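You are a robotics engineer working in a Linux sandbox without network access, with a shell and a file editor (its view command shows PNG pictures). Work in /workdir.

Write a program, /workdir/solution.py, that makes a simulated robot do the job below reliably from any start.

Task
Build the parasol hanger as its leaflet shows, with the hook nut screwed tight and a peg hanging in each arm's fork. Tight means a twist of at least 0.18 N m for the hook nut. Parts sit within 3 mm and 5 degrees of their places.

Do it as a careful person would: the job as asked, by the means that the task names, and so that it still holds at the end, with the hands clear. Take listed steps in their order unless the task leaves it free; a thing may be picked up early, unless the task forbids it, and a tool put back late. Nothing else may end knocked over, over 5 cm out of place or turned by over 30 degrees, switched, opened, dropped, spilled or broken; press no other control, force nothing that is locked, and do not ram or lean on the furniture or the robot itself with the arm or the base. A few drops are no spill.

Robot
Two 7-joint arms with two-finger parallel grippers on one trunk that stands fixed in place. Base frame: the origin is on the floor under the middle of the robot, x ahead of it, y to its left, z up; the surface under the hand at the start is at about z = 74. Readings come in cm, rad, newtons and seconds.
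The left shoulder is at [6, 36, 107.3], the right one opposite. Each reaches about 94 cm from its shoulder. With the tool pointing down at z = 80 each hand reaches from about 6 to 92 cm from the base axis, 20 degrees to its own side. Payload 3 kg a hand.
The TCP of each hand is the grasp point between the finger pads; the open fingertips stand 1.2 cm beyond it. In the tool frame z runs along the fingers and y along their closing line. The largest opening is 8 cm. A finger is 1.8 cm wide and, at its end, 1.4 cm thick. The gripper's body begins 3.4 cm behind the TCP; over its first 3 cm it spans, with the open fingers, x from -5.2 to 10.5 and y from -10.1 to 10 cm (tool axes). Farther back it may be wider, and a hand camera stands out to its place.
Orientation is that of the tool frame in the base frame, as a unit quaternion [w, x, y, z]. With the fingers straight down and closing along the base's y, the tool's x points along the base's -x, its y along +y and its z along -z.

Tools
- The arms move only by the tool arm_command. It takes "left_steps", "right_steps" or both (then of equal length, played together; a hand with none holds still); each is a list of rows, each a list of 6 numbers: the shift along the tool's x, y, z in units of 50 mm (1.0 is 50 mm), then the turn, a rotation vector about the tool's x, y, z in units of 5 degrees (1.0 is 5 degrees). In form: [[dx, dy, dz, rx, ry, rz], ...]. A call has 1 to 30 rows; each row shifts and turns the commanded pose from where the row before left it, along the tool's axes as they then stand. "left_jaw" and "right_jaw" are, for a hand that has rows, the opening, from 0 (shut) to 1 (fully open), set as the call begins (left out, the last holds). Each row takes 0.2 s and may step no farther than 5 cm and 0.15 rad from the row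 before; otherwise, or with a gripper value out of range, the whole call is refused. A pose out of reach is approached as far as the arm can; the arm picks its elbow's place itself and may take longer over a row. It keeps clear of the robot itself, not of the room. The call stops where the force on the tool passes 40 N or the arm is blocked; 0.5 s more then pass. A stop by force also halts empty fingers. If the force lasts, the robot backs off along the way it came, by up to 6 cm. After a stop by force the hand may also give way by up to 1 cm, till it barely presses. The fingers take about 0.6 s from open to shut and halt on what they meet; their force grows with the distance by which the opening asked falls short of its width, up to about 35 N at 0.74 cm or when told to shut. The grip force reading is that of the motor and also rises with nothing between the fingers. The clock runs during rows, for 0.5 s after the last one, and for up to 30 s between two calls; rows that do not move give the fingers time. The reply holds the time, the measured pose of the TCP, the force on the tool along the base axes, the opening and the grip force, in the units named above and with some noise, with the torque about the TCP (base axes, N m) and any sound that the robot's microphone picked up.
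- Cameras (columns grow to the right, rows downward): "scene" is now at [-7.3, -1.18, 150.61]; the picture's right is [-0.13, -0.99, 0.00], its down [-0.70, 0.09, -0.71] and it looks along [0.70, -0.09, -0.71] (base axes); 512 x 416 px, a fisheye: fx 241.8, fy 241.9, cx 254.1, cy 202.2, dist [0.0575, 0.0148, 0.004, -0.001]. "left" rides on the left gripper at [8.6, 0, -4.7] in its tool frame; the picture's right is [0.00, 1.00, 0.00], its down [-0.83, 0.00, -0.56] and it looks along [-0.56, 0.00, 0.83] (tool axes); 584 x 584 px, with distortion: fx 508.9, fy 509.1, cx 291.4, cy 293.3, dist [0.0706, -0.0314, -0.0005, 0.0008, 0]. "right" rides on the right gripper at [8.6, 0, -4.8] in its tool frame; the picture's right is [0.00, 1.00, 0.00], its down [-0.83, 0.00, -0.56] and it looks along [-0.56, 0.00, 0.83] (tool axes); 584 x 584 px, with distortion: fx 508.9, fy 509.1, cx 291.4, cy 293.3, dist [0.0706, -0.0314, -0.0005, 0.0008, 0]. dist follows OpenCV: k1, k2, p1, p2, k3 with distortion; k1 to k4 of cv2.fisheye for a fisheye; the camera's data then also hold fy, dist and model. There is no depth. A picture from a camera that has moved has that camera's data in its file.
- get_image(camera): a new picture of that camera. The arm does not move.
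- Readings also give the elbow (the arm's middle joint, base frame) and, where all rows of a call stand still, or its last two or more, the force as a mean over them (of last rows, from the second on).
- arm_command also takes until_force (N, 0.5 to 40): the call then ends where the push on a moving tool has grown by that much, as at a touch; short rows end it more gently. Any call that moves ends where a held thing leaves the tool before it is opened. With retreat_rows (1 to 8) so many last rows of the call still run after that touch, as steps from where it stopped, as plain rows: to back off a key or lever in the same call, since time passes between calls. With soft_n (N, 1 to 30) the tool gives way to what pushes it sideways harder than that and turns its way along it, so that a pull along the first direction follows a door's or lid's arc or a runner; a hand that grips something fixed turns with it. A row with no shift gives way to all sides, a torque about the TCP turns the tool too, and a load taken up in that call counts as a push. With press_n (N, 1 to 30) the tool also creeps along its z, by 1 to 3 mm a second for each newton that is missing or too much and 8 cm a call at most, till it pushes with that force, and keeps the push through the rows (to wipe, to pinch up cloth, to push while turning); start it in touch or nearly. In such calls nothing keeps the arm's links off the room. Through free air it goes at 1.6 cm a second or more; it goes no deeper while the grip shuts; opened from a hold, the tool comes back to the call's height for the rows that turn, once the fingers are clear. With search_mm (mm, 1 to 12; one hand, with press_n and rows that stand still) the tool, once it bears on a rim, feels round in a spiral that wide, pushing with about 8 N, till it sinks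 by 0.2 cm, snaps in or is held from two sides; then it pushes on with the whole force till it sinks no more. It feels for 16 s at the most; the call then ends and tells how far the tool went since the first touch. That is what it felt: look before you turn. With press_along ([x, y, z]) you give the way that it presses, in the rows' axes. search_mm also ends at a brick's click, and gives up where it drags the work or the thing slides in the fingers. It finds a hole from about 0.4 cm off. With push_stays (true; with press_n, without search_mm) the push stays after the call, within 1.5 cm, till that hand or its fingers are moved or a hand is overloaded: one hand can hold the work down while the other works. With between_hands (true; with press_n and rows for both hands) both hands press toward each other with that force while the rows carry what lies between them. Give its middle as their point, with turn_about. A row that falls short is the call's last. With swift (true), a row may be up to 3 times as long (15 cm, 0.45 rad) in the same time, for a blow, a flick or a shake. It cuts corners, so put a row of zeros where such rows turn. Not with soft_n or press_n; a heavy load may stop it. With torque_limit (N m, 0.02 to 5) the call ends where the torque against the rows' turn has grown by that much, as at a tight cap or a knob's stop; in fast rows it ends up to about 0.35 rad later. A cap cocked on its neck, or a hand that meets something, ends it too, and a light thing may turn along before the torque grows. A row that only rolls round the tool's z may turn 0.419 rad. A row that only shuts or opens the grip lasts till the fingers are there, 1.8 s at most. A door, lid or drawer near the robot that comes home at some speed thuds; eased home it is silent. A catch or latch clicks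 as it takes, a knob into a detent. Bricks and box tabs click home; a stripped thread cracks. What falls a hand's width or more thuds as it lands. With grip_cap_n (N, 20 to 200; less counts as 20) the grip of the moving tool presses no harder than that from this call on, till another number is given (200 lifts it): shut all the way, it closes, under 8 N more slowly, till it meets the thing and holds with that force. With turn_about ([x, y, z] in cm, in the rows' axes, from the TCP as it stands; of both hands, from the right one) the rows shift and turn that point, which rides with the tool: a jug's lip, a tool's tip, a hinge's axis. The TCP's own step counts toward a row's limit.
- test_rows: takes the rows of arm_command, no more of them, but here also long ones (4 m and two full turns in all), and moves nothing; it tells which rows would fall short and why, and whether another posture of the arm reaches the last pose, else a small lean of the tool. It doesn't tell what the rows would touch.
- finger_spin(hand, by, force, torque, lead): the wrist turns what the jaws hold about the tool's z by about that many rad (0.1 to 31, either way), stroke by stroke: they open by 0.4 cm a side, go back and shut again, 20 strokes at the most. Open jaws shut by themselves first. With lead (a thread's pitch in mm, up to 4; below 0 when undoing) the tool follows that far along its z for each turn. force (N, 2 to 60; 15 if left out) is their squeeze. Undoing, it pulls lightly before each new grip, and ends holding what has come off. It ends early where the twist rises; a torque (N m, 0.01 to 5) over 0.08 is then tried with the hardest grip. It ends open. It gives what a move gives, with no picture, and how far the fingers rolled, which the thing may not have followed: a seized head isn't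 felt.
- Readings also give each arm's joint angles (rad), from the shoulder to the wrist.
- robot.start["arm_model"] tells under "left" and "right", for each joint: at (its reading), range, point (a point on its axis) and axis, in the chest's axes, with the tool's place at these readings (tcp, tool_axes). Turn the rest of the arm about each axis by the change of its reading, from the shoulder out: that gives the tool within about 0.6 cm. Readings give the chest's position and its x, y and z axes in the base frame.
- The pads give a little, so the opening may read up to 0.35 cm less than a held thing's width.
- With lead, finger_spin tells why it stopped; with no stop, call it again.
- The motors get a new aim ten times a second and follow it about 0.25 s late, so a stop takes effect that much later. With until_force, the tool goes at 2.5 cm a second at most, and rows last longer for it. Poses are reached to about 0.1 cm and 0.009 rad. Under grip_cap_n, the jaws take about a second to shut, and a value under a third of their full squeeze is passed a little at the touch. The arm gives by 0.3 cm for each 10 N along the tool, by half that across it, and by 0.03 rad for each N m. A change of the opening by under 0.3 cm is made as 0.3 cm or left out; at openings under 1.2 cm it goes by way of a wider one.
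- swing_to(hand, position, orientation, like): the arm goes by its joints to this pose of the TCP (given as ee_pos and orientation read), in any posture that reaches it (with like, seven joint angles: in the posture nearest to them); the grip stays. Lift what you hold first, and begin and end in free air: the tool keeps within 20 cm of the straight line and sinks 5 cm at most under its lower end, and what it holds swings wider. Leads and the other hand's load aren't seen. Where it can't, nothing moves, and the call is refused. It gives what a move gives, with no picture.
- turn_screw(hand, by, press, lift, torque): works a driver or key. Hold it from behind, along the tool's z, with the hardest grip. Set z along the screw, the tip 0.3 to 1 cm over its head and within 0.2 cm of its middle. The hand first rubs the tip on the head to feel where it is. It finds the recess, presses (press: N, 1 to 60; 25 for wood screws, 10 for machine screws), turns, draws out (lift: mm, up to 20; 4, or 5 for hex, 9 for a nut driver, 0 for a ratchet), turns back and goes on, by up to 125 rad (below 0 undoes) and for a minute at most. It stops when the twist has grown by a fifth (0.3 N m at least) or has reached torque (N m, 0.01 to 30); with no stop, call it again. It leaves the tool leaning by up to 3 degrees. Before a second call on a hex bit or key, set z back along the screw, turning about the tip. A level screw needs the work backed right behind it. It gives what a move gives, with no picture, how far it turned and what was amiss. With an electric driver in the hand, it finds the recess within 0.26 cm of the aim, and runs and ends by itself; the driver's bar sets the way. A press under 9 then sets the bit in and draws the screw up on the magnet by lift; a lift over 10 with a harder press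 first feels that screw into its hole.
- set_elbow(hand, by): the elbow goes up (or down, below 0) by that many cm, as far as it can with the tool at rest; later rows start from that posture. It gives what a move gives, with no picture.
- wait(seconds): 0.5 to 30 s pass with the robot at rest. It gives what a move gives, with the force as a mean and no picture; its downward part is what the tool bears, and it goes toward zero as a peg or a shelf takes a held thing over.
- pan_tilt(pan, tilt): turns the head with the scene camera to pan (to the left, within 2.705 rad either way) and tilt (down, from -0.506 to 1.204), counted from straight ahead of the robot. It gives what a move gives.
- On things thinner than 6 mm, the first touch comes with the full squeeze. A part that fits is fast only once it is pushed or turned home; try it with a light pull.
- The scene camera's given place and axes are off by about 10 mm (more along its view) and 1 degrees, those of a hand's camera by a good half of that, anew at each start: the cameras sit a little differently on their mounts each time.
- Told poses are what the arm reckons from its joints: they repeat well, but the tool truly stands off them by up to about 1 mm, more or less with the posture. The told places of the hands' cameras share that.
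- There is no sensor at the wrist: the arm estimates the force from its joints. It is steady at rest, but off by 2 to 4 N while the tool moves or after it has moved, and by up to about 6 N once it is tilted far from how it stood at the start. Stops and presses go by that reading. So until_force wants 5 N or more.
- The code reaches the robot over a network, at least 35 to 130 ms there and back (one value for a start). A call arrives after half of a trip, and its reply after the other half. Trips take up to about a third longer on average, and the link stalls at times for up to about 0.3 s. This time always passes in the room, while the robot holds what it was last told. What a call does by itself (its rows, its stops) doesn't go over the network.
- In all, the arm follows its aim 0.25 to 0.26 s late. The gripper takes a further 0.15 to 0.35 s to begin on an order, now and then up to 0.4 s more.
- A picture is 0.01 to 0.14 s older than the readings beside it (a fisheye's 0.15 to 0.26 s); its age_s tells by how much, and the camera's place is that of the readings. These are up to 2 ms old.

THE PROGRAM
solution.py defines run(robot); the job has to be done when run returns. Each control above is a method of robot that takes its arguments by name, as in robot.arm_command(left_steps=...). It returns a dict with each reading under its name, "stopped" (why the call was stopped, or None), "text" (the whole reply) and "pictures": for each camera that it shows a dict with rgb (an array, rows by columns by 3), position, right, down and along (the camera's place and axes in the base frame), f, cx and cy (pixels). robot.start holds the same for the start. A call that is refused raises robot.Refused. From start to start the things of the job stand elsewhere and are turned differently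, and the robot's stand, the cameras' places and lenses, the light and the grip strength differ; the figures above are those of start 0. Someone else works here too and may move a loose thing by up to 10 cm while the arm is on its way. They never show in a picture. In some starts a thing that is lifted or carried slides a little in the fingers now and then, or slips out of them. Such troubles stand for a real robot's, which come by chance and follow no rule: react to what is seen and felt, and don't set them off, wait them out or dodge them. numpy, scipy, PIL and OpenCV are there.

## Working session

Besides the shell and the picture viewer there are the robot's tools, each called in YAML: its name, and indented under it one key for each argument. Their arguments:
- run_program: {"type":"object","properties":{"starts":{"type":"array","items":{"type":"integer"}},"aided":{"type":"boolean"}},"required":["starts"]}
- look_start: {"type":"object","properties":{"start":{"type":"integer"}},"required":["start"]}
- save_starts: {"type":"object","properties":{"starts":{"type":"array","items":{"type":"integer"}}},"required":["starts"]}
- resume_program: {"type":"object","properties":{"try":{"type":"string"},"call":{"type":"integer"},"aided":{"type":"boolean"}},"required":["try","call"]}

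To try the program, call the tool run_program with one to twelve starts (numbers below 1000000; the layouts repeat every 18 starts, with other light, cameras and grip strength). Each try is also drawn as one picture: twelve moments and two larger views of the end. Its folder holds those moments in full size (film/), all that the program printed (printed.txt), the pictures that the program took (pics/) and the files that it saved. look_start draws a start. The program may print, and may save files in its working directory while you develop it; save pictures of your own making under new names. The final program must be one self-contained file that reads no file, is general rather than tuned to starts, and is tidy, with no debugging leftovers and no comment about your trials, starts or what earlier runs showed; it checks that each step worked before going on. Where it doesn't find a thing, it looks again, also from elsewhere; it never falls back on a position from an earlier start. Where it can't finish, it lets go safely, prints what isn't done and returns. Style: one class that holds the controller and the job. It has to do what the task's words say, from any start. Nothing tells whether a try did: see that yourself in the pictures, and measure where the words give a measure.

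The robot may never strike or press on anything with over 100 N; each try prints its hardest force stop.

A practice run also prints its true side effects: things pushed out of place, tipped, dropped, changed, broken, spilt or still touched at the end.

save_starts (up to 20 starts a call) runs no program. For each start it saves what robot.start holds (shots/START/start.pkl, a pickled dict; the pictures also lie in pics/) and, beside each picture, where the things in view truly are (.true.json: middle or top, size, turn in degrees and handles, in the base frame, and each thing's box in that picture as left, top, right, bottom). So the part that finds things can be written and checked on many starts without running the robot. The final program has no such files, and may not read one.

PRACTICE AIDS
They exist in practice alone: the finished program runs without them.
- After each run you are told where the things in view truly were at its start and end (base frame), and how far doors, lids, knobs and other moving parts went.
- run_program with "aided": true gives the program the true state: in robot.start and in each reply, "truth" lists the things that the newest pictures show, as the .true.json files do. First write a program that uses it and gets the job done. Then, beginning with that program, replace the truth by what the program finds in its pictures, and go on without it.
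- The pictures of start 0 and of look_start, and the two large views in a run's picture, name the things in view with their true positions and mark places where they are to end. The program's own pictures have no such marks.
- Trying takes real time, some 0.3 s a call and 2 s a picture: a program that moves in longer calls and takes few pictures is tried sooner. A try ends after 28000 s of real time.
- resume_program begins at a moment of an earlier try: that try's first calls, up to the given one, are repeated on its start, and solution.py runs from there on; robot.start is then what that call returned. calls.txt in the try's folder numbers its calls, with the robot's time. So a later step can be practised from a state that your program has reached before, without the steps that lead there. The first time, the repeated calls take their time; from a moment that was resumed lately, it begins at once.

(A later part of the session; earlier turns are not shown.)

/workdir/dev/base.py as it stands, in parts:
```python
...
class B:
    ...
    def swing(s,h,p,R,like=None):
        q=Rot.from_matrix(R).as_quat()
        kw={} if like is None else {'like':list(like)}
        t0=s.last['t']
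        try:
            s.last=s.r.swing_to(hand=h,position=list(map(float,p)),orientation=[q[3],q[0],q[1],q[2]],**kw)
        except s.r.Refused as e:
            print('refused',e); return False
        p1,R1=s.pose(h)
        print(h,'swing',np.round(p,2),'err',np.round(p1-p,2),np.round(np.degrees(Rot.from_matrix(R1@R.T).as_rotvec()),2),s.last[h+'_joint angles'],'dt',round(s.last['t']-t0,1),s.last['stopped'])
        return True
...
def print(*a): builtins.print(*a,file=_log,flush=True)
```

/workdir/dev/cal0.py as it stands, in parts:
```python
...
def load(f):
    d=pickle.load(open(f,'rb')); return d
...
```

View /workdir/v/a.png

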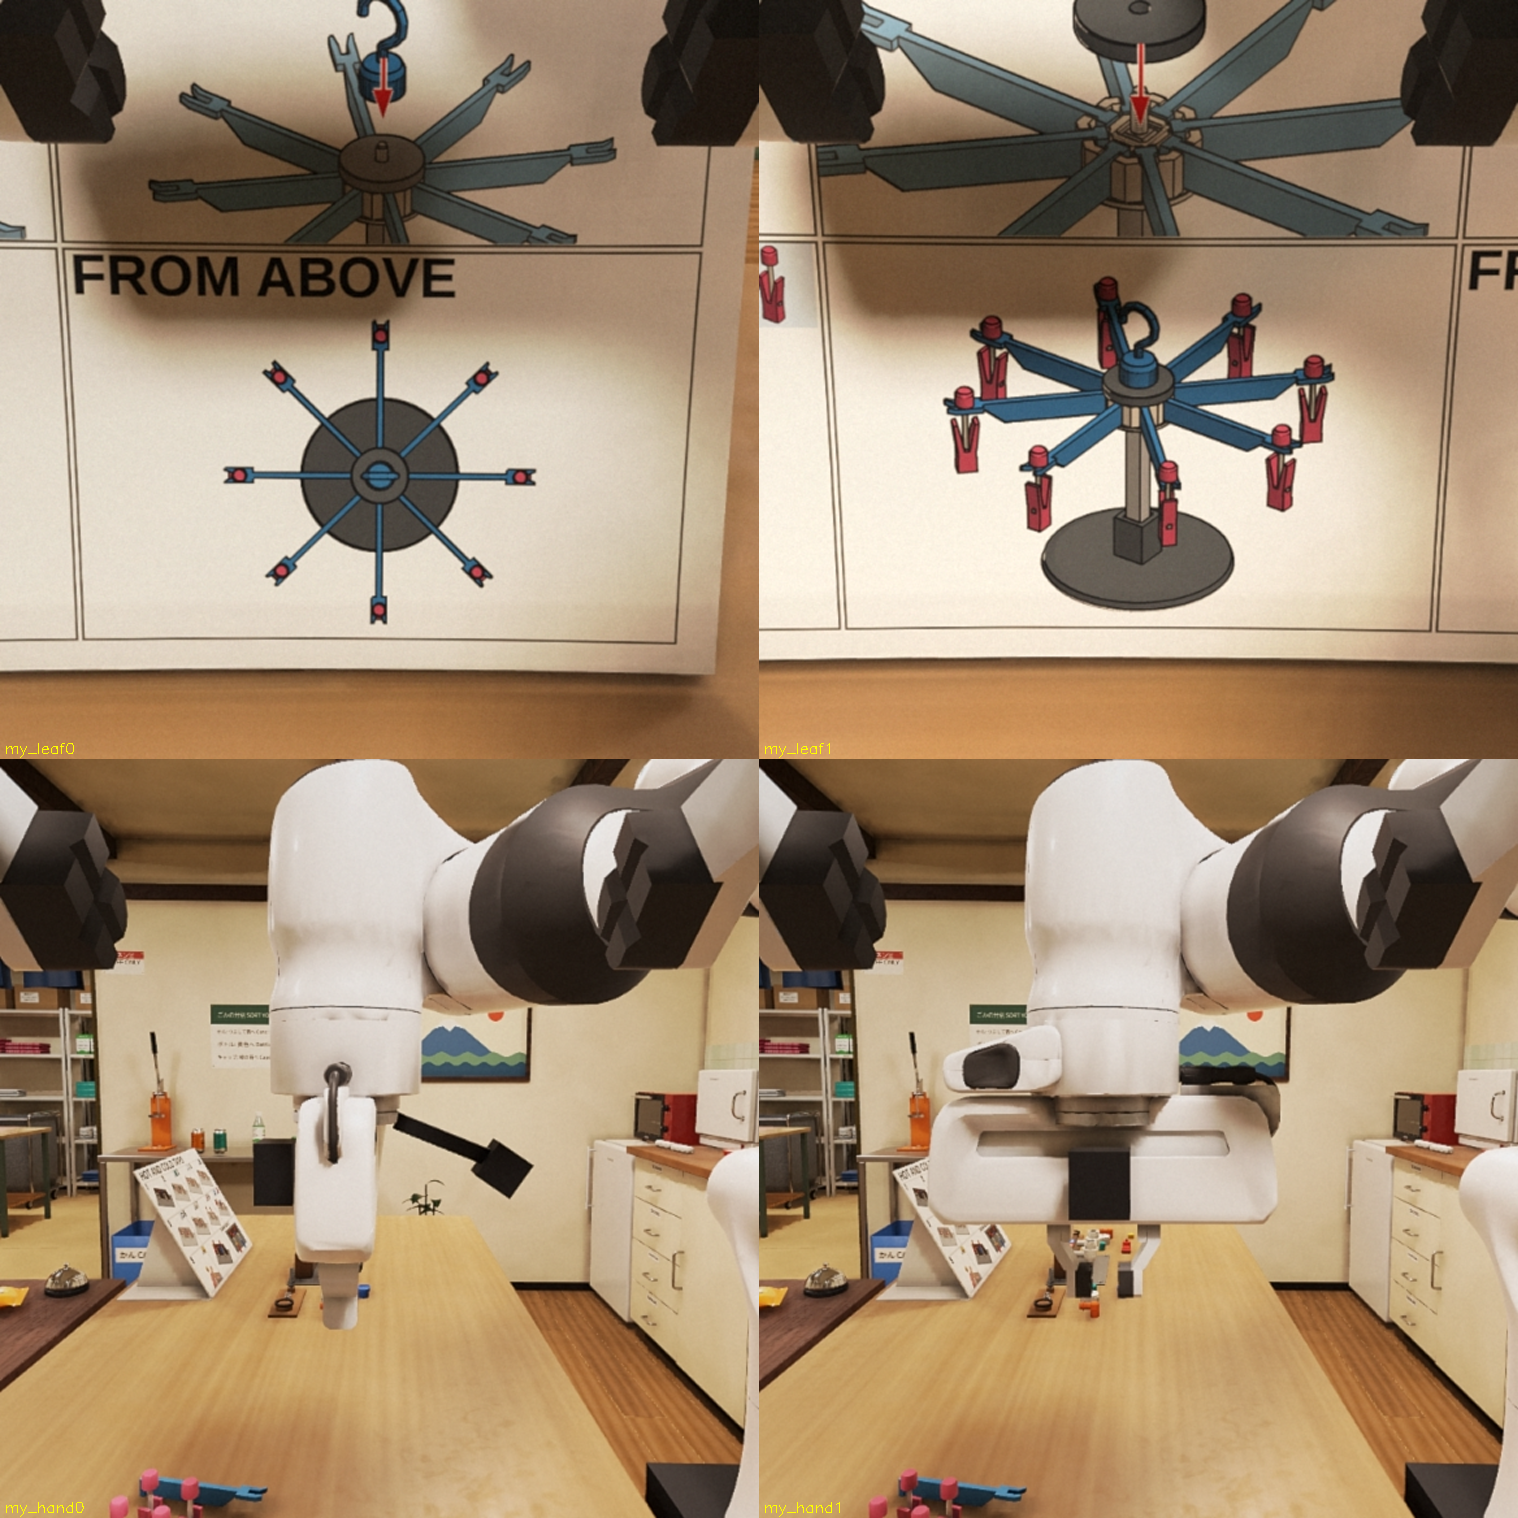

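```bash
cd /workdir; mkdir -p src; cat > src/00_head.py <<'EOF'
"""Builds the parasol hanger: post, hub, eight arms, locking disc, hook nut and eight pegs.

Lengths are in cm and poses are 4 x 4 matrices in the base frame unless said otherwise. Parts are
located by fitting their models to the edges in the hand cameras' pictures, and every move is
checked against a model of what stands on the table.
"""
from itertools import combinations, product
from types import SimpleNamespace as Record

import cv2
import numpy as np
from scipy.optimize import least_squares
from scipy.spatial import ConvexHull, cKDTree
from scipy.spatial.transform import Rotation

X, Y, Z = np.eye(3)
inv = np.linalg.inv
norm = np.linalg.norm


# ---------------------------------------------------------------- geometry

def shift(x=0.0, y=0.0, z=0.0):
    pose = np.eye(4)
    pose[:3, 3] = x, y, z
    return pose


def twist(rotvec, about=(0, 0, 0)):
    """The turn by a rotation vector (rad) about a point."""
    pose = np.eye(4)
    pose[:3, :3] = cv2.Rodrigues(np.asarray(rotvec, float))[0]
    pose[:3, 3] = about - pose[:3, :3] @ about
    return pose


def turn(axis, degrees, about=(0, 0, 0)):
    return twist(np.radians(degrees) * np.asarray(axis, float), about)


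def frame(origin, axes):
    pose = shift(*origin)
    left, _, right = np.linalg.svd(np.asarray(axes, float))
    pose[:3, :3] = left @ right
    return pose


def apply(pose, points):
    return np.asarray(points, float) @ pose[:3, :3].T + pose[:3, 3]


def unit(vectors):
    return vectors / np.maximum(norm(vectors, axis=-1, keepdims=True), 1e-12)


def rotvec_of(pose):
    return Rotation.from_matrix(pose[:3, :3]).as_rotvec()


def angle_between(a, b):
    return np.degrees(np.arccos(np.clip(unit(a) @ unit(b), -1, 1)))


def heading(vector):
    return np.degrees(np.arctan2(vector[1], vector[0]))


def blend(a, b, share):
    """The pose that lies that share of the straight way from a to b."""
    pose = a @ twist(share * rotvec_of(inv(a) @ b))
    pose[:3, 3] = a[:3, 3] + share * (b[:3, 3] - a[:3, 3])
    return pose


def apart(a, b):
    """Distance (cm) and angle (degrees) between two poses."""
    return norm(a[:3, 3] - b[:3, 3]), np.degrees(norm(rotvec_of(inv(a) @ b)))


EOF
cat > src/10_solids.py <<'EOF'
# ---------------------------------------------------------------- solid models

def box(xs, ys, zs):
    return np.array(list(product(xs, ys, zs)), float)


def lathe(*rings, sides=48):
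    """A convex body of revolution about z from (radius, height) pairs."""
    angles = np.arange(sides) * 2 * np.pi / sides
    return np.array([(r * np.cos(a), r * np.sin(a), z) for r, z in rings for a in angles])


def square(*rings):
    """A convex body of square section from (half width, height) pairs."""
    return np.vstack([box((-r, r), (-r, r), (z,)) for r, z in rings])


def mirrored(piece, axis):
    return [piece, piece * (1 - 2 * axis)]


def rod(a, b, radius):
    a, b = np.array(a, float), np.array(b, float)
    along = unit(b - a)
    return apply(frame(a, np.column_stack([np.cross(Y, along), Y, along])),
                 lathe((radius, 0), (radius, norm(b - a)), sides=20))


def solid(pieces, mouths=(), tint=None):
    """A model made of convex pieces, with points along its edges and over its skin.

    A mouth is the outline of an opening in a face, given with that face's normal.
    """
    planes, edges, skin = [], [], []
    for piece in pieces:
        hull = ConvexHull(piece)
        face = np.argmax(hull.equations[:, :3] @ hull.equations[:, :3].T > 1 - 1e-7, axis=1)
        planes.append(hull.equations[np.unique(face)])
        for i, (corners, neighbours) in enumerate(zip(hull.simplices, hull.neighbors)):
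            for k, j in enumerate(neighbours):
                if i < j and face[i] != face[j]:
                    edges.append((*piece[np.delete(corners, k)], *hull.equations[[i, j], :3]))
            a, b, c = piece[corners]
            steps = int(max(norm(b - a), norm(c - a), norm(c - b)) / 0.5) + 1
            u, v = np.mgrid[:steps + 1, :steps + 1].reshape(2, -1, 1) / steps
            skin.append((a + u * (b - a) + v * (c - a))[(u + v)[:, 0] <= 1 + 1e-9])
    model = Record(planes=np.vstack(planes), first=np.cumsum([0] + [len(p) for p in planes[:-1]]),
                   corners=np.vstack(pieces), tint=tint)
    samples = []
    for a, b, n1, n2 in edges + [(a, b, normal, unit(ring.mean(0) - (a + b) / 2))
                                 for ring, normal in mouths for a, b in zip(ring, np.roll(ring, 1, 0))]:
        count = int(norm(b - a) / 0.06) + 1
        points = a + (np.arange(count)[:, None] + 0.5) / count * (b - a)
        samples.append(np.hstack([points, np.tile(np.r_[unit(b - a), n1, n2], (count, 1))]))
    samples = np.vstack(samples)
    point, n1, n2 = samples[:, :3], samples[:, 6:9], samples[:, 9:]
    keep = np.ones(len(point), bool)
    for a, b in ((n1, n2), (n2, n1)):
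        outward = unit(b - a * np.sum(a * b, axis=1, keepdims=True))
        keep &= depth_in(model, point + 0.02 * outward - 0.002 * a) < 0
    keep |= np.any([cKDTree(ring).query(point)[0] < norm(ring[0] - ring[1]) for ring, _ in mouths], axis=0) & (
        np.arange(len(point)) >= sum(int(norm(e[1] - e[0]) / 0.06) + 1 for e in edges))
    order = np.random.default_rng(0).permutation(np.flatnonzero(keep))
    model.point, model.tangent, model.n1, model.n2 = np.split(samples[order], 4, axis=1)
    model.sharp = np.sum(model.n1 * model.n2, axis=1) < 0.85
    skin = np.vstack(skin)
    skin = skin[np.argsort(-norm(skin - skin.mean(0), axis=1))]
    model.skin = skin[np.unique(np.floor(skin / 0.5), axis=0, return_index=True)[1]]
    model.middle = (model.corners.min(0) + model.corners.max(0)) / 2
    model.radius = norm(model.corners - model.middle, axis=1).max()
    return model


def depth_in(model, points):
    """How deep points lie in a model; below 0 they are at least that far outside it."""
    heights = points @ model.planes[:, :3].T + model.planes[:, 3]
    return -np.maximum.reduceat(heights, model.first, axis=1).min(axis=1)


def first_hit(model, eye, points):
    """The share of the way from the eye to each point at which the model is met, or infinity."""
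    slope = (points - eye) @ model.planes[:, :3].T
    slope[np.abs(slope) < 1e-12] = 1e-12
    share = -(model.planes[:, :3] @ eye + model.planes[:, 3]) / slope
    enter = np.maximum.reduceat(np.where(slope < 0, share, 0), model.first, axis=1)
    leave = np.minimum.reduceat(np.where(slope > 0, share, np.inf), model.first, axis=1)
    return np.where(enter < leave - 1e-5, enter, np.inf).min(axis=1)


EOF
cat > src/30_vision.py <<'EOF'
# ---------------------------------------------------------------- pictures

def make_view(picture, camera, hidden=()):
    """A picture ready for measuring; camera is its pose and hidden lists (model, pose) before it."""
    rgb = cv2.GaussianBlur(picture["rgb"].astype(np.float32), (0, 0), 0.7)
    red, green, blue = cv2.split(rgb)
    total = red + green + blue + 30
    grain = np.median(np.abs(green - cv2.GaussianBlur(green, (0, 0), 1.5))[::3, ::3])
    tints = {"blue": np.clip((np.minimum(blue, 1.4 * green) - red) / total / 0.1 - 0.3, 0, 1),
             "pink": np.clip((red + blue - 2 * green) / total / 0.1 - 0.9, 0, 1) * (red > blue)}
    return Record(rgb=rgb, tints=tints, faint=1.2 + 5 * grain, camera=camera, hidden=list(hidden),
                  lens=np.array([[picture["f"], 0, picture["cx"]], [0, picture["fy"], picture["cy"]], [0, 0, 1]]),
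                  dist=np.asarray(picture["dist"], float), size=np.array(rgb.shape[1::-1]))


def project(view, points):
    """The pixels of points and their depths along the view."""
    local = apply(inv(view.camera), points)
    x, y = np.clip(local[:, :2] / np.maximum(local[:, 2:], 1e-3), -1.2, 1.2).T
    k1, k2, p1, p2, k3 = view.dist
    r2 = x * x + y * y
    gain = 1 + r2 * (k1 + r2 * (k2 + r2 * k3))
    bent = np.column_stack([x * gain + 2 * p1 * x * y + p2 * (r2 + 2 * x * x),
                            y * gain + 2 * p2 * x * y + p1 * (r2 + 2 * y * y)])
    return bent * view.lens.diagonal()[:2] + view.lens[:2, 2], local[:, 2]


def sight_lines(view, pixels):
    """The directions of pixels in the camera's own axes, scaled to a depth of 1."""
    flat = cv2.undistortPoints(np.asarray(pixels, float).reshape(-1, 1, 2), view.lens, view.dist)[:, 0]
    return np.column_stack([flat, np.ones(len(flat))])


def on_plane(view, pixels, height):
    """Where the sight lines through pixels meet the level plane at that height."""
    rays = sight_lines(view, pixels) @ view.camera[:3, :3].T
    return view.camera[:3, 3] + rays * (height - view.camera[2, 3]) / np.minimum(rays[:, 2:], -1e-3)


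def in_picture(view, pixels, depths, border=4):
    return (depths > 1) & np.all((pixels > border) & (pixels < view.size - 1 - border), axis=1)


def pick_values(image, pixels):
    flat = np.asarray(pixels, np.float32).reshape(len(pixels), -1, 2)
    values = cv2.remap(image, flat[..., 0], flat[..., 1], cv2.INTER_LINEAR, borderMode=cv2.BORDER_REPLICATE)
    return values.reshape(np.shape(pixels)[:-1] + image.shape[2:])


def unhidden(view, points, others=()):
    """Which points no finger and none of the other (model, pose) pairs hides from the camera."""
    free = np.ones(len(points), bool)
    eye = view.camera[:3, 3]
    for model, pose in [(m, view.camera @ p) for m, p in view.hidden] + list(others):
        back = inv(pose)
        way, middle = unit(points - eye), apply(pose, model.middle) - eye
        near = np.flatnonzero(free & (norm(np.cross(way, middle), axis=1) < model.radius))
        if len(near):
            free[near] = first_hit(model, apply(back, eye), apply(back, points[near])) > 0.998
    return free


def outline(view, model, pose, others=(), spacing=3.0):
    """The points on a model's edges that a view shows, or None if there are hardly any."""
    eye = apply(inv(pose), view.camera[:3, 3])
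    sight = unit(eye - model.point)
    face1, face2 = np.sum(sight * model.n1, axis=1), np.sum(sight * model.n2, axis=1)
    index = np.flatnonzero((face1 * face2 < 0) | (model.sharp & (face1 > 0) & (face2 > 0)))
    points = apply(pose, model.point[index])
    pixels, depths = project(view, points)
    along = project(view, apply(pose, model.point[index] + 0.01 * model.tangent[index]))[0] - pixels
    keep = np.flatnonzero(in_picture(view, pixels, depths) & (norm(along, axis=1) * depths > 1.0))
    keep = keep[first_hit(model, eye, model.point[index[keep]]) > 0.998]
    cells = np.floor(pixels[keep] / spacing) @ (1, 4096)
    keep = keep[np.unique(cells, return_index=True)[1]]
    keep = keep[unhidden(view, points[keep], others)]
    if len(keep) < 6:
        return None
    index, pixels, depths = index[keep], pixels[keep], depths[keep]
    normal = unit(along[keep] @ [[0, 1], [-1, 0]])
    bulge = project(view, apply(pose, model.point[index] + 0.01 * (model.n1 + model.n2)[index]))[0] - pixels
    normal *= np.where(np.sum(bulge * normal, axis=1) < 0, -1, 1)[:, None]
    beside = points[keep] + (normal @ view.camera[:3, :2].T) * depths[:, None] * 3 / view.lens[0, 0]
    rim = np.isinf(first_hit(model, eye, apply(inv(pose), beside)))
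    return Record(point=model.point[index], pixel=pixels, normal=normal, rim=rim)


def edge_peaks(view, line, reach, tint):
    """Offsets along each outline point's normal at which the picture has an edge, and their merits."""
    steps = np.arange(-reach - 2, reach + 2.1, 0.5)
    grid = line.pixel[:, None] + steps[:, None] * line.normal[:, None]
    side = line.normal[:, None] @ [[0, 1], [-1, 0]]
    strips = np.stack([pick_values(view.rgb, grid + k * side) for k in (-2, -0.7, 0.7, 2)])
    slopes = strips[:, :, 2:] - strips[:, :, :-2]
    mean = slopes.mean(axis=0)
    strength = norm(mean, axis=-1)
    before, here, after = strength[:, 2:-4], strength[:, 3:-3], strength[:, 4:-2]
    offsets = steps[4:-4] + 0.25 * np.clip((after - before) / np.maximum(2 * here - before - after, 1e-6), -1, 1)
    aligned = np.clip(1.5 - 1.5 * norm(slopes - mean, axis=-1).mean(axis=0)[:, 3:-3] / (here + 1e-6), 0, 1)
    merit = ((here >= before) & (here > after)) * aligned * here ** 2 / (here ** 2 + (2 * view.faint) ** 2)
    if tint:
        colour = pick_values(view.tints[tint], grid)
        inside, outside = colour[:, :-8], colour[:, 8:]
        merit *= 0.05 + 0.95 * np.where(line.rim[:, None], inside * (1 - 0.7 * outside), np.maximum(inside, outside))
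    return offsets, merit


def fit(views, model, guess, spread, others=(), reach=10, axes=None, pivot=None, spacing=3.0):
    """Lays a model onto the edges in views.

    spread holds how far the guess may be off: three shifts (cm) of the pivot and three turns
    (degrees), along axes (the base's if left out). Returns the pose, the share of the outline that
    the pictures support, the number of outline points and the covariance in the terms of spread.
    """
    axes = np.eye(3) if axes is None else axes[:3, :3]
    centre = apply(guess, model.middle if pivot is None else pivot)
    prior = np.diag(1 / np.r_[spread[:3], np.radians(spread[3:])] ** 2)
    state, pose, normal_matrix = np.zeros(6), guess, prior
    widths = [w for w in (24, 14, 8, 4.5) if w < reach] + [2.5, 1.5]
    for width in [reach] + widths + [None]:
        seen = []
        for view in views:
            line = outline(view, model, pose, others, spacing * (1 if (width or 0) < 5 else 1.7))
            if line is not None:
                seen.append((view, line, *edge_peaks(view, line, max(width or 0, 2.5), model.tint)))
        if not seen:
            return Record(pose=guess, support=0.0, count=0, covariance=inv(prior), shares=[])
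        if width is None:
            break
        for _ in range(4):
            normal_matrix, gradient = prior.copy(), -prior @ state
            for view, line, offsets, merit in seen:
                points = apply(pose, line.point)
                pixels, depths = project(view, points)
                at = np.sum((pixels - line.pixel) * line.normal, axis=1)[:, None]
                chance = merit * np.exp(-0.5 * ((offsets - at) / (0.45 * width)) ** 2)
                total = chance.sum(axis=1)
                error = np.sum(chance * (offsets - at), axis=1) / (total + 1e-9)
                weight = total / (total + 0.25) / max(1.0, 0.35 * width) ** 2
                flat = apply(inv(view.camera), points)[:, :2] / depths[:, None]
                pull = np.column_stack([line.normal, -np.sum(line.normal * flat, axis=1)])
                pull = pull @ view.camera[:3, :3].T * (view.lens[0, 0] / depths[:, None])
                jacobian = np.hstack([pull @ axes, np.cross(points - centre - axes @ state[:3], pull) @ axes])
                normal_matrix += jacobian.T @ (weight[:, None] * jacobian)
                gradient += jacobian.T @ (weight * error)
            state += np.linalg.solve(normal_matrix, gradient)
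            pose = shift(*(axes @ state[:3])) @ twist(axes @ state[3:], centre) @ guess
    hits = [(merit * (np.abs(offsets) < 1.1)).max(axis=1) for _, _, offsets, merit in seen]
    return Record(pose=pose, support=np.concatenate(hits).mean(), count=sum(map(len, hits)),
                  covariance=inv(normal_matrix), shares=[h.mean() for h in hits])


EOF
cat > dev/util.py <<'EOF'
import glob,pickle,sys,time
exec(''.join(open(f).read() for f in ['/workdir/src/00_head.py','/workdir/src/10_solids.py','/workdir/src/30_vision.py']))
np.set_printoptions(precision=3,suppress=True,linewidth=170)
def loadview(f,he):
    p=pickle.load(open(f,'rb'))['pic']
    cam=frame(p['position'],np.column_stack([p['right'],p['down'],p['along']]))@shift(*he[3:])@twist(he[:3])
    v=make_view(p,cam); v.raw=p['rgb']; return v
def overlay(view,items,zoom=3,margin=25,others=(),size=None):
    lines=[outline(view,m,T,others,spacing=4) for m,T in items]; lines=[l for l in lines if l is not None]
    if not lines: return cv2.resize(np.ascontiguousarray(view.raw[::-1,::-1,::-1]),(size or 584,)*2)
    px=np.vstack([l.pixel for l in lines]); lo=np.maximum(px.min(0)-margin,0).astype(int); hi=np.minimum(px.max(0)+margin,584).astype(int)
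    if size: zoom=size/max(hi-lo)
    im=cv2.resize(np.ascontiguousarray(view.raw[lo[1]:hi[1],lo[0]:hi[0],::-1]),None,fx=zoom,fy=zoom,interpolation=cv2.INTER_CUBIC)
    for l in lines:
        for p,r in zip(l.pixel,l.rim):
            q=((p-lo+.5)*zoom-.5)*16
            cv2.circle(im,(int(q[0]),int(q[1])),14,(0,0,255) if r else (0,255,0),-1,cv2.LINE_AA,4)
    return np.ascontiguousarray(im[::-1,::-1])
def sheet(ims,out,cols=3):
    H=max(i.shape[0] for i in ims);W=max(i.shape[1] for i in ims)
    ims=[cv2.copyMakeBorder(i,0,H-i.shape[0],0,W-i.shape[1],0) for i in ims]
    while len(ims)%cols: ims.append(np.zeros_like(ims[0]))
    cv2.imwrite(out,np.vstack([np.hstack(ims[i:i+cols]) for i in range(0,len(ims),cols)]))
def measure(build,P,free,views,T,spread,rounds=(8,5,3,2,1.5,1.5),verbose=True):
    """joint fit of dimensions, pose and small per-view corrections"""
    P=dict(P); n=len(views); m=len(free); E=np.zeros((n,6)); cams=[v.camera.copy() for v in views]
    T0=T; st=np.zeros(6)
    for w in rounds:
        M=build(P); Ms=[build({**P,k:P[k]+.01}) for k in free]
        key=lambda M:np.hstack([M.point,.3*(M.n1+M.n2)])
        trees=[cKDTree(key(x)) for x in Ms]; t0=cKDTree(M.point)
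        N=m+6+6*n; H=np.zeros((N,N)); g=np.zeros(N); c=apply(T,M.middle); errs=[]
        for i,v in enumerate(views):
            l=outline(v,M,T,spacing=3)
            if l is None: continue
            off,mer=edge_peaks(v,l,max(w,2.5),M.tint); ch=mer*np.exp(-.5*(off/(.45*w))**2); tot=ch.sum(1)
            e=(ch*off).sum(1)/(tot+1e-9); wt=tot/(tot+.25); errs+=list(e[wt>.6])
            pts=apply(T,l.point); _,d=project(v,pts); fl=apply(inv(v.camera),pts)[:,:2]/d[:,None]
            pull=np.c_[l.normal,-(l.normal*fl).sum(1)]@v.camera[:3,:3].T*(509/d[:,None])
            J=np.zeros((len(pts),N)); idx=t0.query(l.point)[1]
            for k,(x,tr) in enumerate(zip(Ms,trees)):
                j=tr.query(key(M)[idx])[1]; dp=x.point[j]-l.point; t=x.tangent[j]; dp-=t*(dp*t).sum(1)[:,None]
                dp[norm(dp,axis=1)>.04]=0
                J[:,k]=((dp/.01)@T[:3,:3].T*pull).sum(1)
            Jp=np.c_[pull,np.cross(pts-c,pull)]; J[:,m:m+6]=Jp; J[:,m+6+6*i:m+12+6*i]=-Jp
            H+=J.T@(wt[:,None]*J); g+=J.T@(wt*e)
        pr=np.r_[[1/.1**2]*m,1/np.r_[spread[:3],np.radians(spread[3:])]**2,np.tile([1/.03**2]*3+[1/.001**2]*3,n)]
        x0=np.r_[np.zeros(m),st,E.ravel()]
        dx=np.linalg.solve(H+np.diag(pr),g-pr*x0); C=inv(H+np.diag(pr))
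        for k,a in enumerate(free): P[a]+=dx[k]
        st+=dx[m:m+6]; T=shift(*dx[m:m+3])@twist(dx[m+3:m+6],c)@T; E+=dx[m+6:].reshape(n,6)
        for v,c0,e in zip(views,cams,E): v.camera=shift(*e[:3])@twist(e[3:],c)@c0
    if verbose:
        print('rms',np.std(errs).round(2),'mean',np.mean(errs).round(2),' '.join(f'{a}={P[a]:.3f}({np.sqrt(C[k,k]):.3f})' for k,a in enumerate(free)))
        print('pos',T[:3,3],'rot',Rotation.from_matrix(T[:3,:3]).as_euler('xyz',True),'viewcorr max',np.abs(E[:,:3]).max(0))
    return P,T
EOF
cat > dev/m_hub.py <<'EOF'
exec(open('dev/util.py').read())
he=np.load('runs/004_start14/he_right.npy')
V=[loadview(f'runs/004_start14/hub{i}.pkl',he) for i in range(6)]
def hub(P):
    t=np.tan(np.pi/8); H=P['H']; c=P['c']; hc=P['hc']
    def tooth(ri,ro,g,z):
        pts=[(ri,g,z),(ri,ri*t,z),(ro,g,z),(ro,ro*t,z)] if ri*t>g else [(g/t,g,z),(ro,g,z),(ro,ro*t,z)]
        pts=np.array(pts); return np.vstack([pts,apply(turn(Z,45),pts*[1,-1,1])])
    T=np.vstack([tooth(P['ri'],P['ro'],P['g'],P['f']),tooth(P['ri'],P['ro'],P['g'],H-hc),tooth(P['ri']+c,P['ro'],P['g']+c,H)])
    half=[(P['ri'],P['g'],P['f']),(P['ri'],P['g'],H-hc),(P['ri']+c,P['g']+c,H)]
    def halft():
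        o=[]
        for ri,g,z in half: o+=[(ri,g,z),(ri,ri*t,z),(P['ro'],g,z),(P['ro'],P['ro']*t,z)]
        return np.array(o)
    pcs=[apply(turn(Z,45*k),p) for k in range(8) for p in mirrored(halft(),Y)]
    s=1/np.cos(np.pi/8)
    pcs.append(apply(turn(Z,22.5),lathe((P['rc']*s,P['f']),(P['rc']*s,H-hc),((P['rc']-c)*s,H),sides=8)))
    pcs.append(lathe((P['R'],0),(P['R'],P['f'])))
    a=P['a']
    return solid(pcs,[(np.array([(a,a,H),(-a,a,H),(-a,-a,H),(a,-a,H)]),Z)])
P=dict(H=2.4,c=.15,hc=.2,ri=2.1,ro=2.7,g=.35,f=.3,rc=1.4,R=2.95,a=.76)
t=time.time(); M=hub(P); print(time.time()-t,len(M.point),len(M.planes),len(M.skin))
t=time.time(); r=fit(V,M,shift(46,1.3,74)@turn(Z,-1),[.3,.3,.3,1,1,2],reach=14); print(time.time()-t,r.pose[:3,3],r.support,r.shares)
P,T=measure(hub,P,list(P),V,r.pose,[.3,.3,.3,.2,.2,2])
M=hub(P); sheet([overlay(v,[(M,T)],size=640) for v in V[:4]],'v/a.png',2)
EOF
python3 dev/m_hub.py
```

```text
0.08309292793273926 4175 196 467
0.7080991268157959 [46.066  1.398 73.969] 0.37752813 [np.float32(0.36708626), np.float32(0.4072725), np.float32(0.3674151), np.float32(0.33739546), np.float32(0.4198948), np.float32(0.37175938)]
rms 0.28 mean -0.01 H=2.302(0.008) c=0.134(0.001) hc=0.202(0.002) ri=2.048(0.005) ro=2.708(0.007) g=0.321(0.001) f=0.262(0.007) rc=1.433(0.004) R=2.937(0.007) a=0.728(0.003)
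pos [46.045  1.391 74.078] rot [-0.093  0.021 -1.274] viewcorr max [0.019 0.017 0.015]
```

View /workdir/v/a.png

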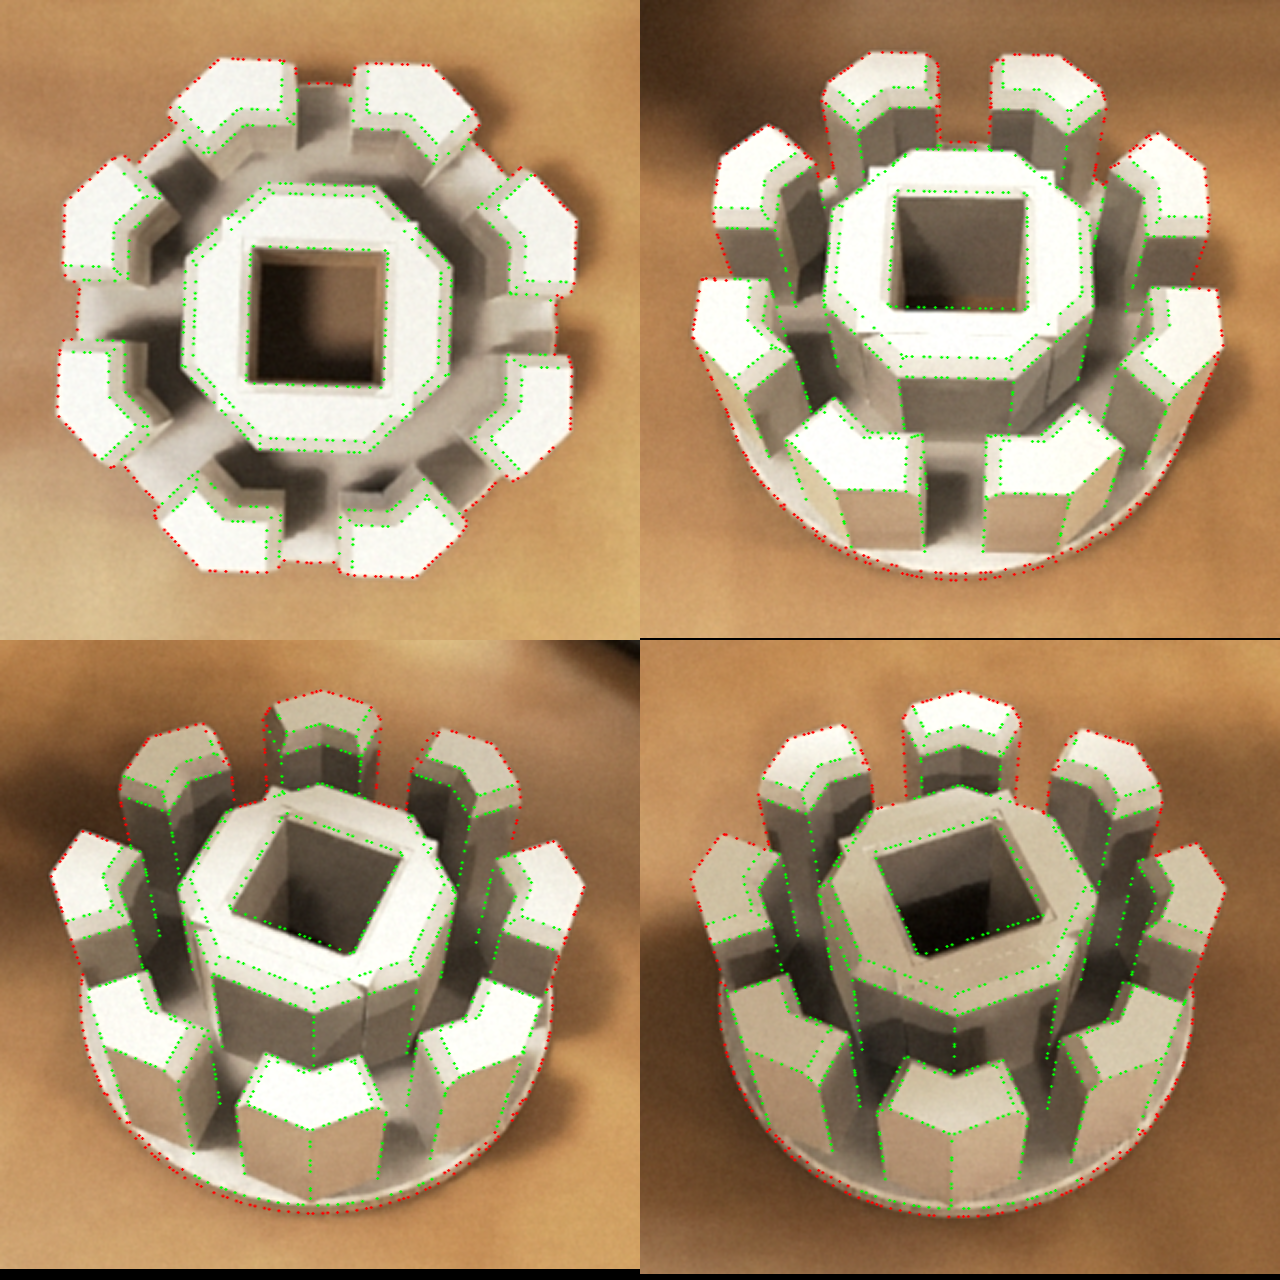

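```bash
cd /workdir; cat > dev/m_arm.py <<'EOF'
exec(open('dev/util.py').read())
he=np.load('runs/004_start14/he_right.npy')
V=[loadview(f'runs/006_start14/arm{i}.pkl',he) for i in range(7)]
def arm(P):
    H=P['H'];w=P['w'];fw=P['fw'];g=P['g'];t=P['t']
    pcs=[box((0,P['tl']),(-P['tw'],P['tw']),(0,H)),
         np.vstack([box((P['tl']-.1,P['xb']),(-w,w),(0,)),box((P['tl']-.1,P['x1']),(-w,w),(H,)),box((P['x1'],),(-w,w),(H-t,))]),
         box((P['x1'],P['x2']),(-fw,fw),(H-t,H))]
    pcs+=mirrored(box((P['x2']-.1,P['x3']),(g,fw),(H-t,H)),Y)
    pcs+=mirrored(np.vstack([box((P['x3'],),(g,fw),(H-t,H)),box((P['L'],),(P['g2'],fw),(H-t+P['up'],H+P['up']))]),Y)
    return solid(pcs,tint='blue')
P=dict(H=2.,w=.3,fw=.8,g=.3,t=.4,tl=.58,tw=.5,xb=9.6,x1=11.2,x2=12.3,x3=13.4,L=14.2,g2=.55,up=.2)
M=arm(P); T=shift(38.4,-23.6,74)@turn(Z,119)@shift(-7.1)
r=fit(V,M,T,[.3,.3,.3,1,1,2],reach=14); print(r.pose[:3,3],r.support,np.round(r.shares,2))
P,T=measure(arm,P,list(P),V,r.pose,[.3,.3,.3,.5,.5,2],rounds=(12,8,8,5,3,2,1.5,1.5))
M=arm(P); ims=[overlay(v,[(M,T)],size=700) for v in V[1:5]]
V=[loadview(f'runs/006_start14/foot{i}.pkl',he) for i in range(4)]
def foot(P):
    a=P['a'];b=P['b'];H=P['H']
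    ring=lambda a,z:np.array([(a,a,z),(-a,a,z),(-a,-a,z),(a,-a,z)])
    wall=np.array([(s*x,y,z) for s in (1,-1) for x,y,z in [(P['s'],P['s'],P['f']),(P['s'],P['s'],H),(a,a,H),(b,b,H-P['hc']),(b,b,P['f'])]])
    return solid([lathe((P['R'],0),(P['R'],P['f']),sides=96)]+[apply(turn(Z,90*k),wall) for k in range(4)])
P=dict(R=8,f=1.,s=1.45,H=5.,a=.93,b=.73,hc=.3)
M=foot(P); r=fit(V,M,shift(61,-4,74),[.3,.3,.3,1,1,2],reach=14); print(r.pose[:3,3],r.support,np.round(r.shares,2))
P,T=measure(foot,P,list(P),V,r.pose,[.3,.3,.3,.2,.2,2],rounds=(12,8,8,5,3,2,1.5,1.5))
M=foot(P); ims+=[overlay(v,[(M,T)],size=700) for v in V[:2]]
sheet([i[:500] for i in ims],'v/a.png',2)
EOF
python3 dev/m_arm.py
```

```text
[ 41.82  -29.728  73.984] 0.65060323 [0.8  0.7  0.77 0.56 0.56 0.65 0.56]
rms 0.23 mean -0.01 H=1.904(0.006) w=0.303(0.001) fw=0.793(0.002) g=0.298(0.003) t=0.478(0.005) tl=0.574(0.006) tw=0.517(0.004) xb=9.454(0.021) x1=11.284(0.016) x2=12.374(0.017) x3=13.472(0.021) L=14.170(0.019) g2=0.537(0.005) up=0.259(0.007)
pos [ 41.805 -29.727  74.081] rot [ -0.259   0.04  118.855] viewcorr max [0.028 0.015 0.013]
[61.244 -3.866 73.599] 0.365767 [0.47 0.36 0.32 0.3 ]
rms 0.19 mean -0.01 R=7.783(0.015) f=1.118(0.008) s=1.426(0.003) H=5.211(0.013) a=0.917(0.003) b=0.715(0.003) hc=0.203(0.007)
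pos [61.025 -3.916 73.741] rot [-0.035  0.135  0.101] viewcorr max [0.023 0.012 0.024]
```

View /workdir/v/a.png

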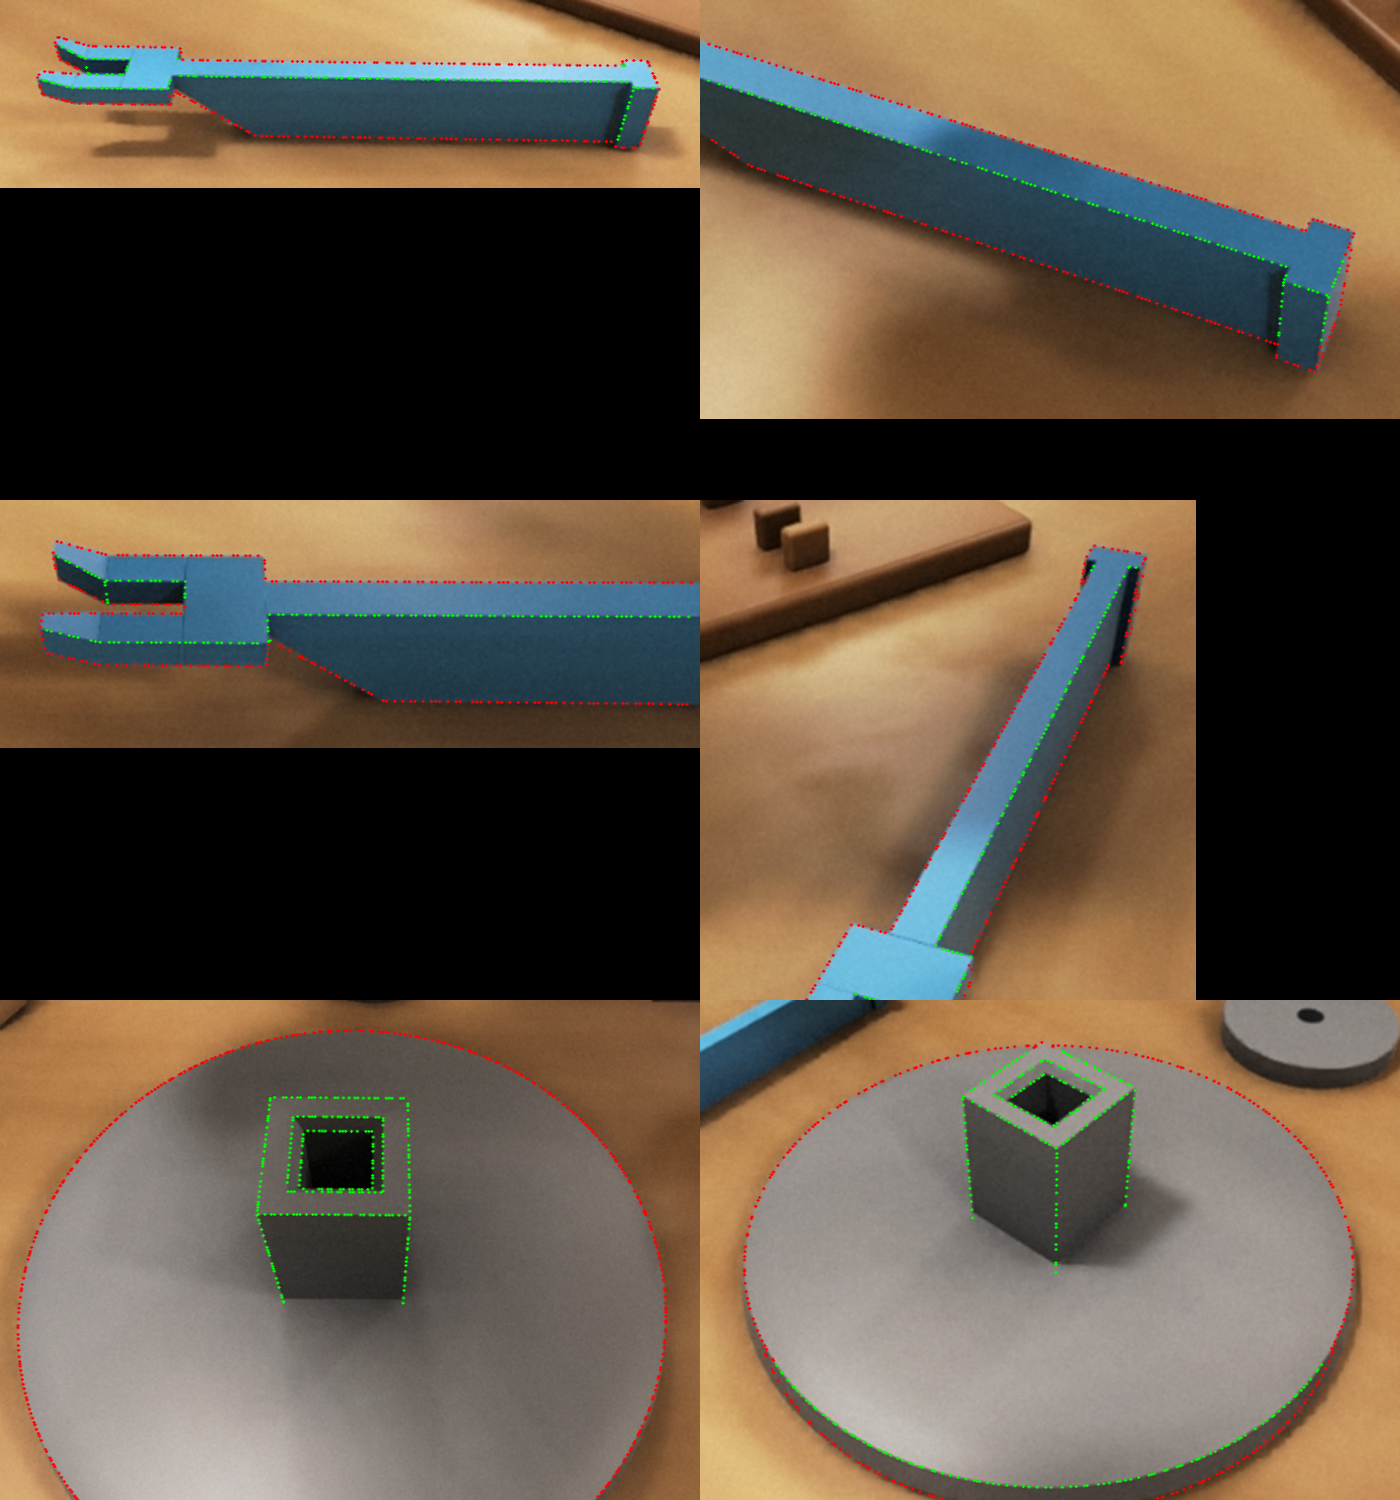

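```bash
cd /workdir; cat > dev/m_rest.py <<'EOF'
exec(open('dev/util.py').read())
he=np.load('runs/004_start14/he_right.npy'); hl=np.load('runs/004_start14/he_left.npy')
RR=(12,8,8,5,3,2,1.5,1.5)
V=[loadview(f'runs/006_start14/foot{i}.pkl',he) for i in range(4)]
def foot(P):
    a=P['a'];b=P['b'];H=P['H']
    wall=np.array([(s*x,y,z) for s in (1,-1) for x,y,z in [(P['s'],P['s'],P['f']),(P['s'],P['s'],H),(a,a,H),(b,b,H-P['hc']),(b,b,P['f'])]])
    return solid([lathe((P['R'],0),(P['R2'],P['f']),(1.5,1.1),sides=96)]+[apply(turn(Z,90*k),wall) for k in range(4)])
P=dict(R=8,R2=7.8,f=.85,s=1.43,H=4.96,a=.92,b=.72,hc=.2)
P,T=measure(foot,P,list(P),V,shift(61.025,-3.916,74),[.3,.3,.03,.2,.2,2],rounds=RR)
V=[loadview(f'runs/004_start14/post{i}.pkl',he) for i in range(4)]
def post(P):
    s=P['s']
    return solid([square((s-.15,0),(s,.15),(s,P['c0']+.1)),lathe((P['R'],P['c0']),(P['R'],P['c1'])),square((P['s2'],P['c1']-.1),(P['s2'],P['q0']),(P['s3'],P['q1'])),lathe((P['r'],P['q1']-.1),(P['r'],P['H']-.1),(P['r']-.08,P['H']),sides=24)])
P=dict(s=.7,R=1.6,c0=13.5,c1=13.9,s2=.7,q0=15.7,q1=16.,s3=.48,r=.4,H=18.2)
M=post(P); r=fit(V,M,shift(70.4,7.7,74)@turn(Z,153),[.3,.3,.03,.1,.1,2],reach=8); print(r.pose[:3,3],r.support,np.round(r.shares,2))
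P,T=measure(post,P,list(P),V,r.pose,[.3,.3,.03,.1,.1,2],rounds=RR)
M=post(P); ims=[overlay(v,[(M,T)],size=1000) for v in V[:3]]
V=[loadview(f'runs/004_start14/disc{i}.pkl',he) for i in range(2)]
def disc(P): return solid([lathe((P['R'],0),(P['R'],P['H']),sides=64)],[(lathe((P['r'],P['H']),sides=24),Z)])
P=dict(R=2.9,H=.9,r=.45)
M=disc(P); r=fit(V,M,shift(73.9,-4.6,74),[.3,.3,.03,.1,.1,.1],reach=8); print(r.pose[:3,3],r.support,np.round(r.shares,2))
P,T=measure(disc,P,list(P),V,r.pose,[.3,.3,.03,.1,.1,.1],rounds=RR)
V=[loadview(f'runs/004_start14/peg{i}.pkl',he) for i in range(3)]
def peg(P):
    t=P['t']
    pcs=[lathe((P['R'],P['k0']),(P['R'],P['k1']),(P['R2'],P['H']),sides=24),lathe((P['r'],2.5),(P['r'],P['k0']+.1),sides=16),box((-P['b'],P['b']),(-t,t),(0,2.3))]
    pcs+=mirrored(np.vstack([box((0.05,P['b']),(-t,t),(2.2,)),box((P['w0'],P['w1']),(-t,t),(P['h'],))]),X)
    return solid(pcs,tint='pink')
P=dict(R=.75,R2=.6,k0=6.3,k1=7.4,H=7.6,r=.22,t=.6,b=.7,w0=.72,w1=1.05,h=4.6)
M=peg(P); r=fit(V,M,shift(65.5,-32.2,74.8)@turn(Z,-108),[.3,.3,.03,.1,.1,1],reach=8); print(r.pose[:3,3],r.support,np.round(r.shares,2))
P,T=measure(peg,P,list(P),V,r.pose,[.3,.3,.03,.1,.1,1],rounds=RR)
M=peg(P); ims+=[overlay(v,[(M,T)],size=800) for v in V]
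H=1000; cv2.imwrite('v/a.png',np.hstack([cv2.copyMakeBorder(i,0,max(0,H-i.shape[0]),0,0,0)[:H] for i in ims]))
V=[loadview(f'runs/007_start14/nut{i}.pkl',hl) for i in range(4)]
def nut(P):
    c=P['c'];R=P['Rr']
    path=[(0,0,P['h2']-.1),(0,0,P['n'])]+[(-R*np.cos(a),0,c+R*np.sin(a)) for a in np.radians(np.linspace(-P['a0']*100,180+P['a1']*100,11))]
    return solid([lathe((P['R'],0),(P['R'],P['h1']),(P['R2'],P['h2']))]+[rod(a,b,P['r']) for a,b in zip(path,path[1:])],[(lathe((P['hole'],0),sides=24),-Z)],tint='blue')
P=dict(R=1.5,h1=1.75,h2=2.2,R2=1.2,n=3.2,c=5.2,Rr=1.7,r=.3,a0=.45,a1=.1,hole=.45)
M=nut(P); best=None
for yaw in range(0,360,90):
  for fl in (0,180):
    T=shift(69.6,16.9,75.1)@turn(Z,10+yaw)@turn(X,101)@turn(Z,fl)@shift(0,0,-3.6)
    r=fit(V,M,T,[.5,.5,.3,5,5,5],reach=20)
    if best is None or r.support>best.support: best=r; print(yaw,fl,r.support)
P,T=measure(nut,P,list(P),V,best.pose,[.3,.3,.3,5,5,5],rounds=RR); print(T,apply(T,nut(P).corners)[:,2].min())
M=nut(P); sheet([overlay(v,[(M,T)],size=450) for v in V],'v/b.png',4)
EOF
python3 dev/m_rest.py
```

```text
rms 0.23 mean 0.01 R=8.010(0.011) R2=7.786(0.011) f=0.830(0.007) s=1.427(0.003) H=4.929(0.010) a=0.917(0.003) b=0.716(0.003) hc=0.203(0.007)
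pos [61.035 -3.914 74.016] rot [-0.021  0.079  0.101] viewcorr max [0.013 0.014 0.026]
[70.364  7.764 73.916] 0.52246225 [0.52 0.6  0.49 0.49]
rms 0.25 mean 0.02 s=0.698(0.003) R=1.594(0.005) c0=13.347(0.026) c1=13.857(0.026) s2=0.699(0.003) q0=15.978(0.026) q1=16.197(0.026) s3=0.501(0.005) r=0.379(0.003) H=18.230(0.026)
pos [70.392  7.791 73.914] rot [  0.044  -0.02  152.644] viewcorr max [0.02  0.008 0.029]
[73.942 -4.448 73.8  ] 0.7882477 [0.79 0.79]
rms 0.34 mean 0.01 R=2.912(0.008) H=0.842(0.017) r=0.453(0.005)
pos [73.965 -4.439 73.8  ] rot [0.092 0.026 0.   ] viewcorr max [0.009 0.012 0.01 ]
[ 65.449 -32.11   74.761] 0.39838877 [0.34 0.52 0.36]
rms 0.28 mean -0.0 R=0.744(0.004) R2=0.647(0.100) k0=6.470(0.023) k1=7.818(0.023) H=7.739(0.100) r=0.237(0.005) t=0.602(0.004) b=0.742(0.008) w0=0.695(0.006) w1=1.043(0.006) h=4.797(0.023)
pos [ 65.374 -32.144  74.673] rot [  -0.053   -0.069 -108.173] viewcorr max [0.053 0.049 0.035]
0 0 0.24952713
0 180 0.29149505
rms 0.4 mean -0.01 R=1.520(0.005) h1=1.475(0.018) h2=1.990(0.008) R2=1.266(0.009) n=3.162(0.012) c=5.144(0.015) Rr=1.578(0.005) r=0.330(0.002) a0=0.474(0.005) a1=0.097(0.003) hole=0.403(0.010)
pos [69.063 20.421 75.84 ] rot [-100.689  -10.874 -170.455] viewcorr max [0.017 0.03  0.033]
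[[-0.968 -0.214  0.128 69.063]
 [-0.163  0.152 -0.975 20.421]
 [ 0.189 -0.965 -0.182 75.84 ]
 [ 0.     0.     0.     1.   ]] 74.07914885679682
```

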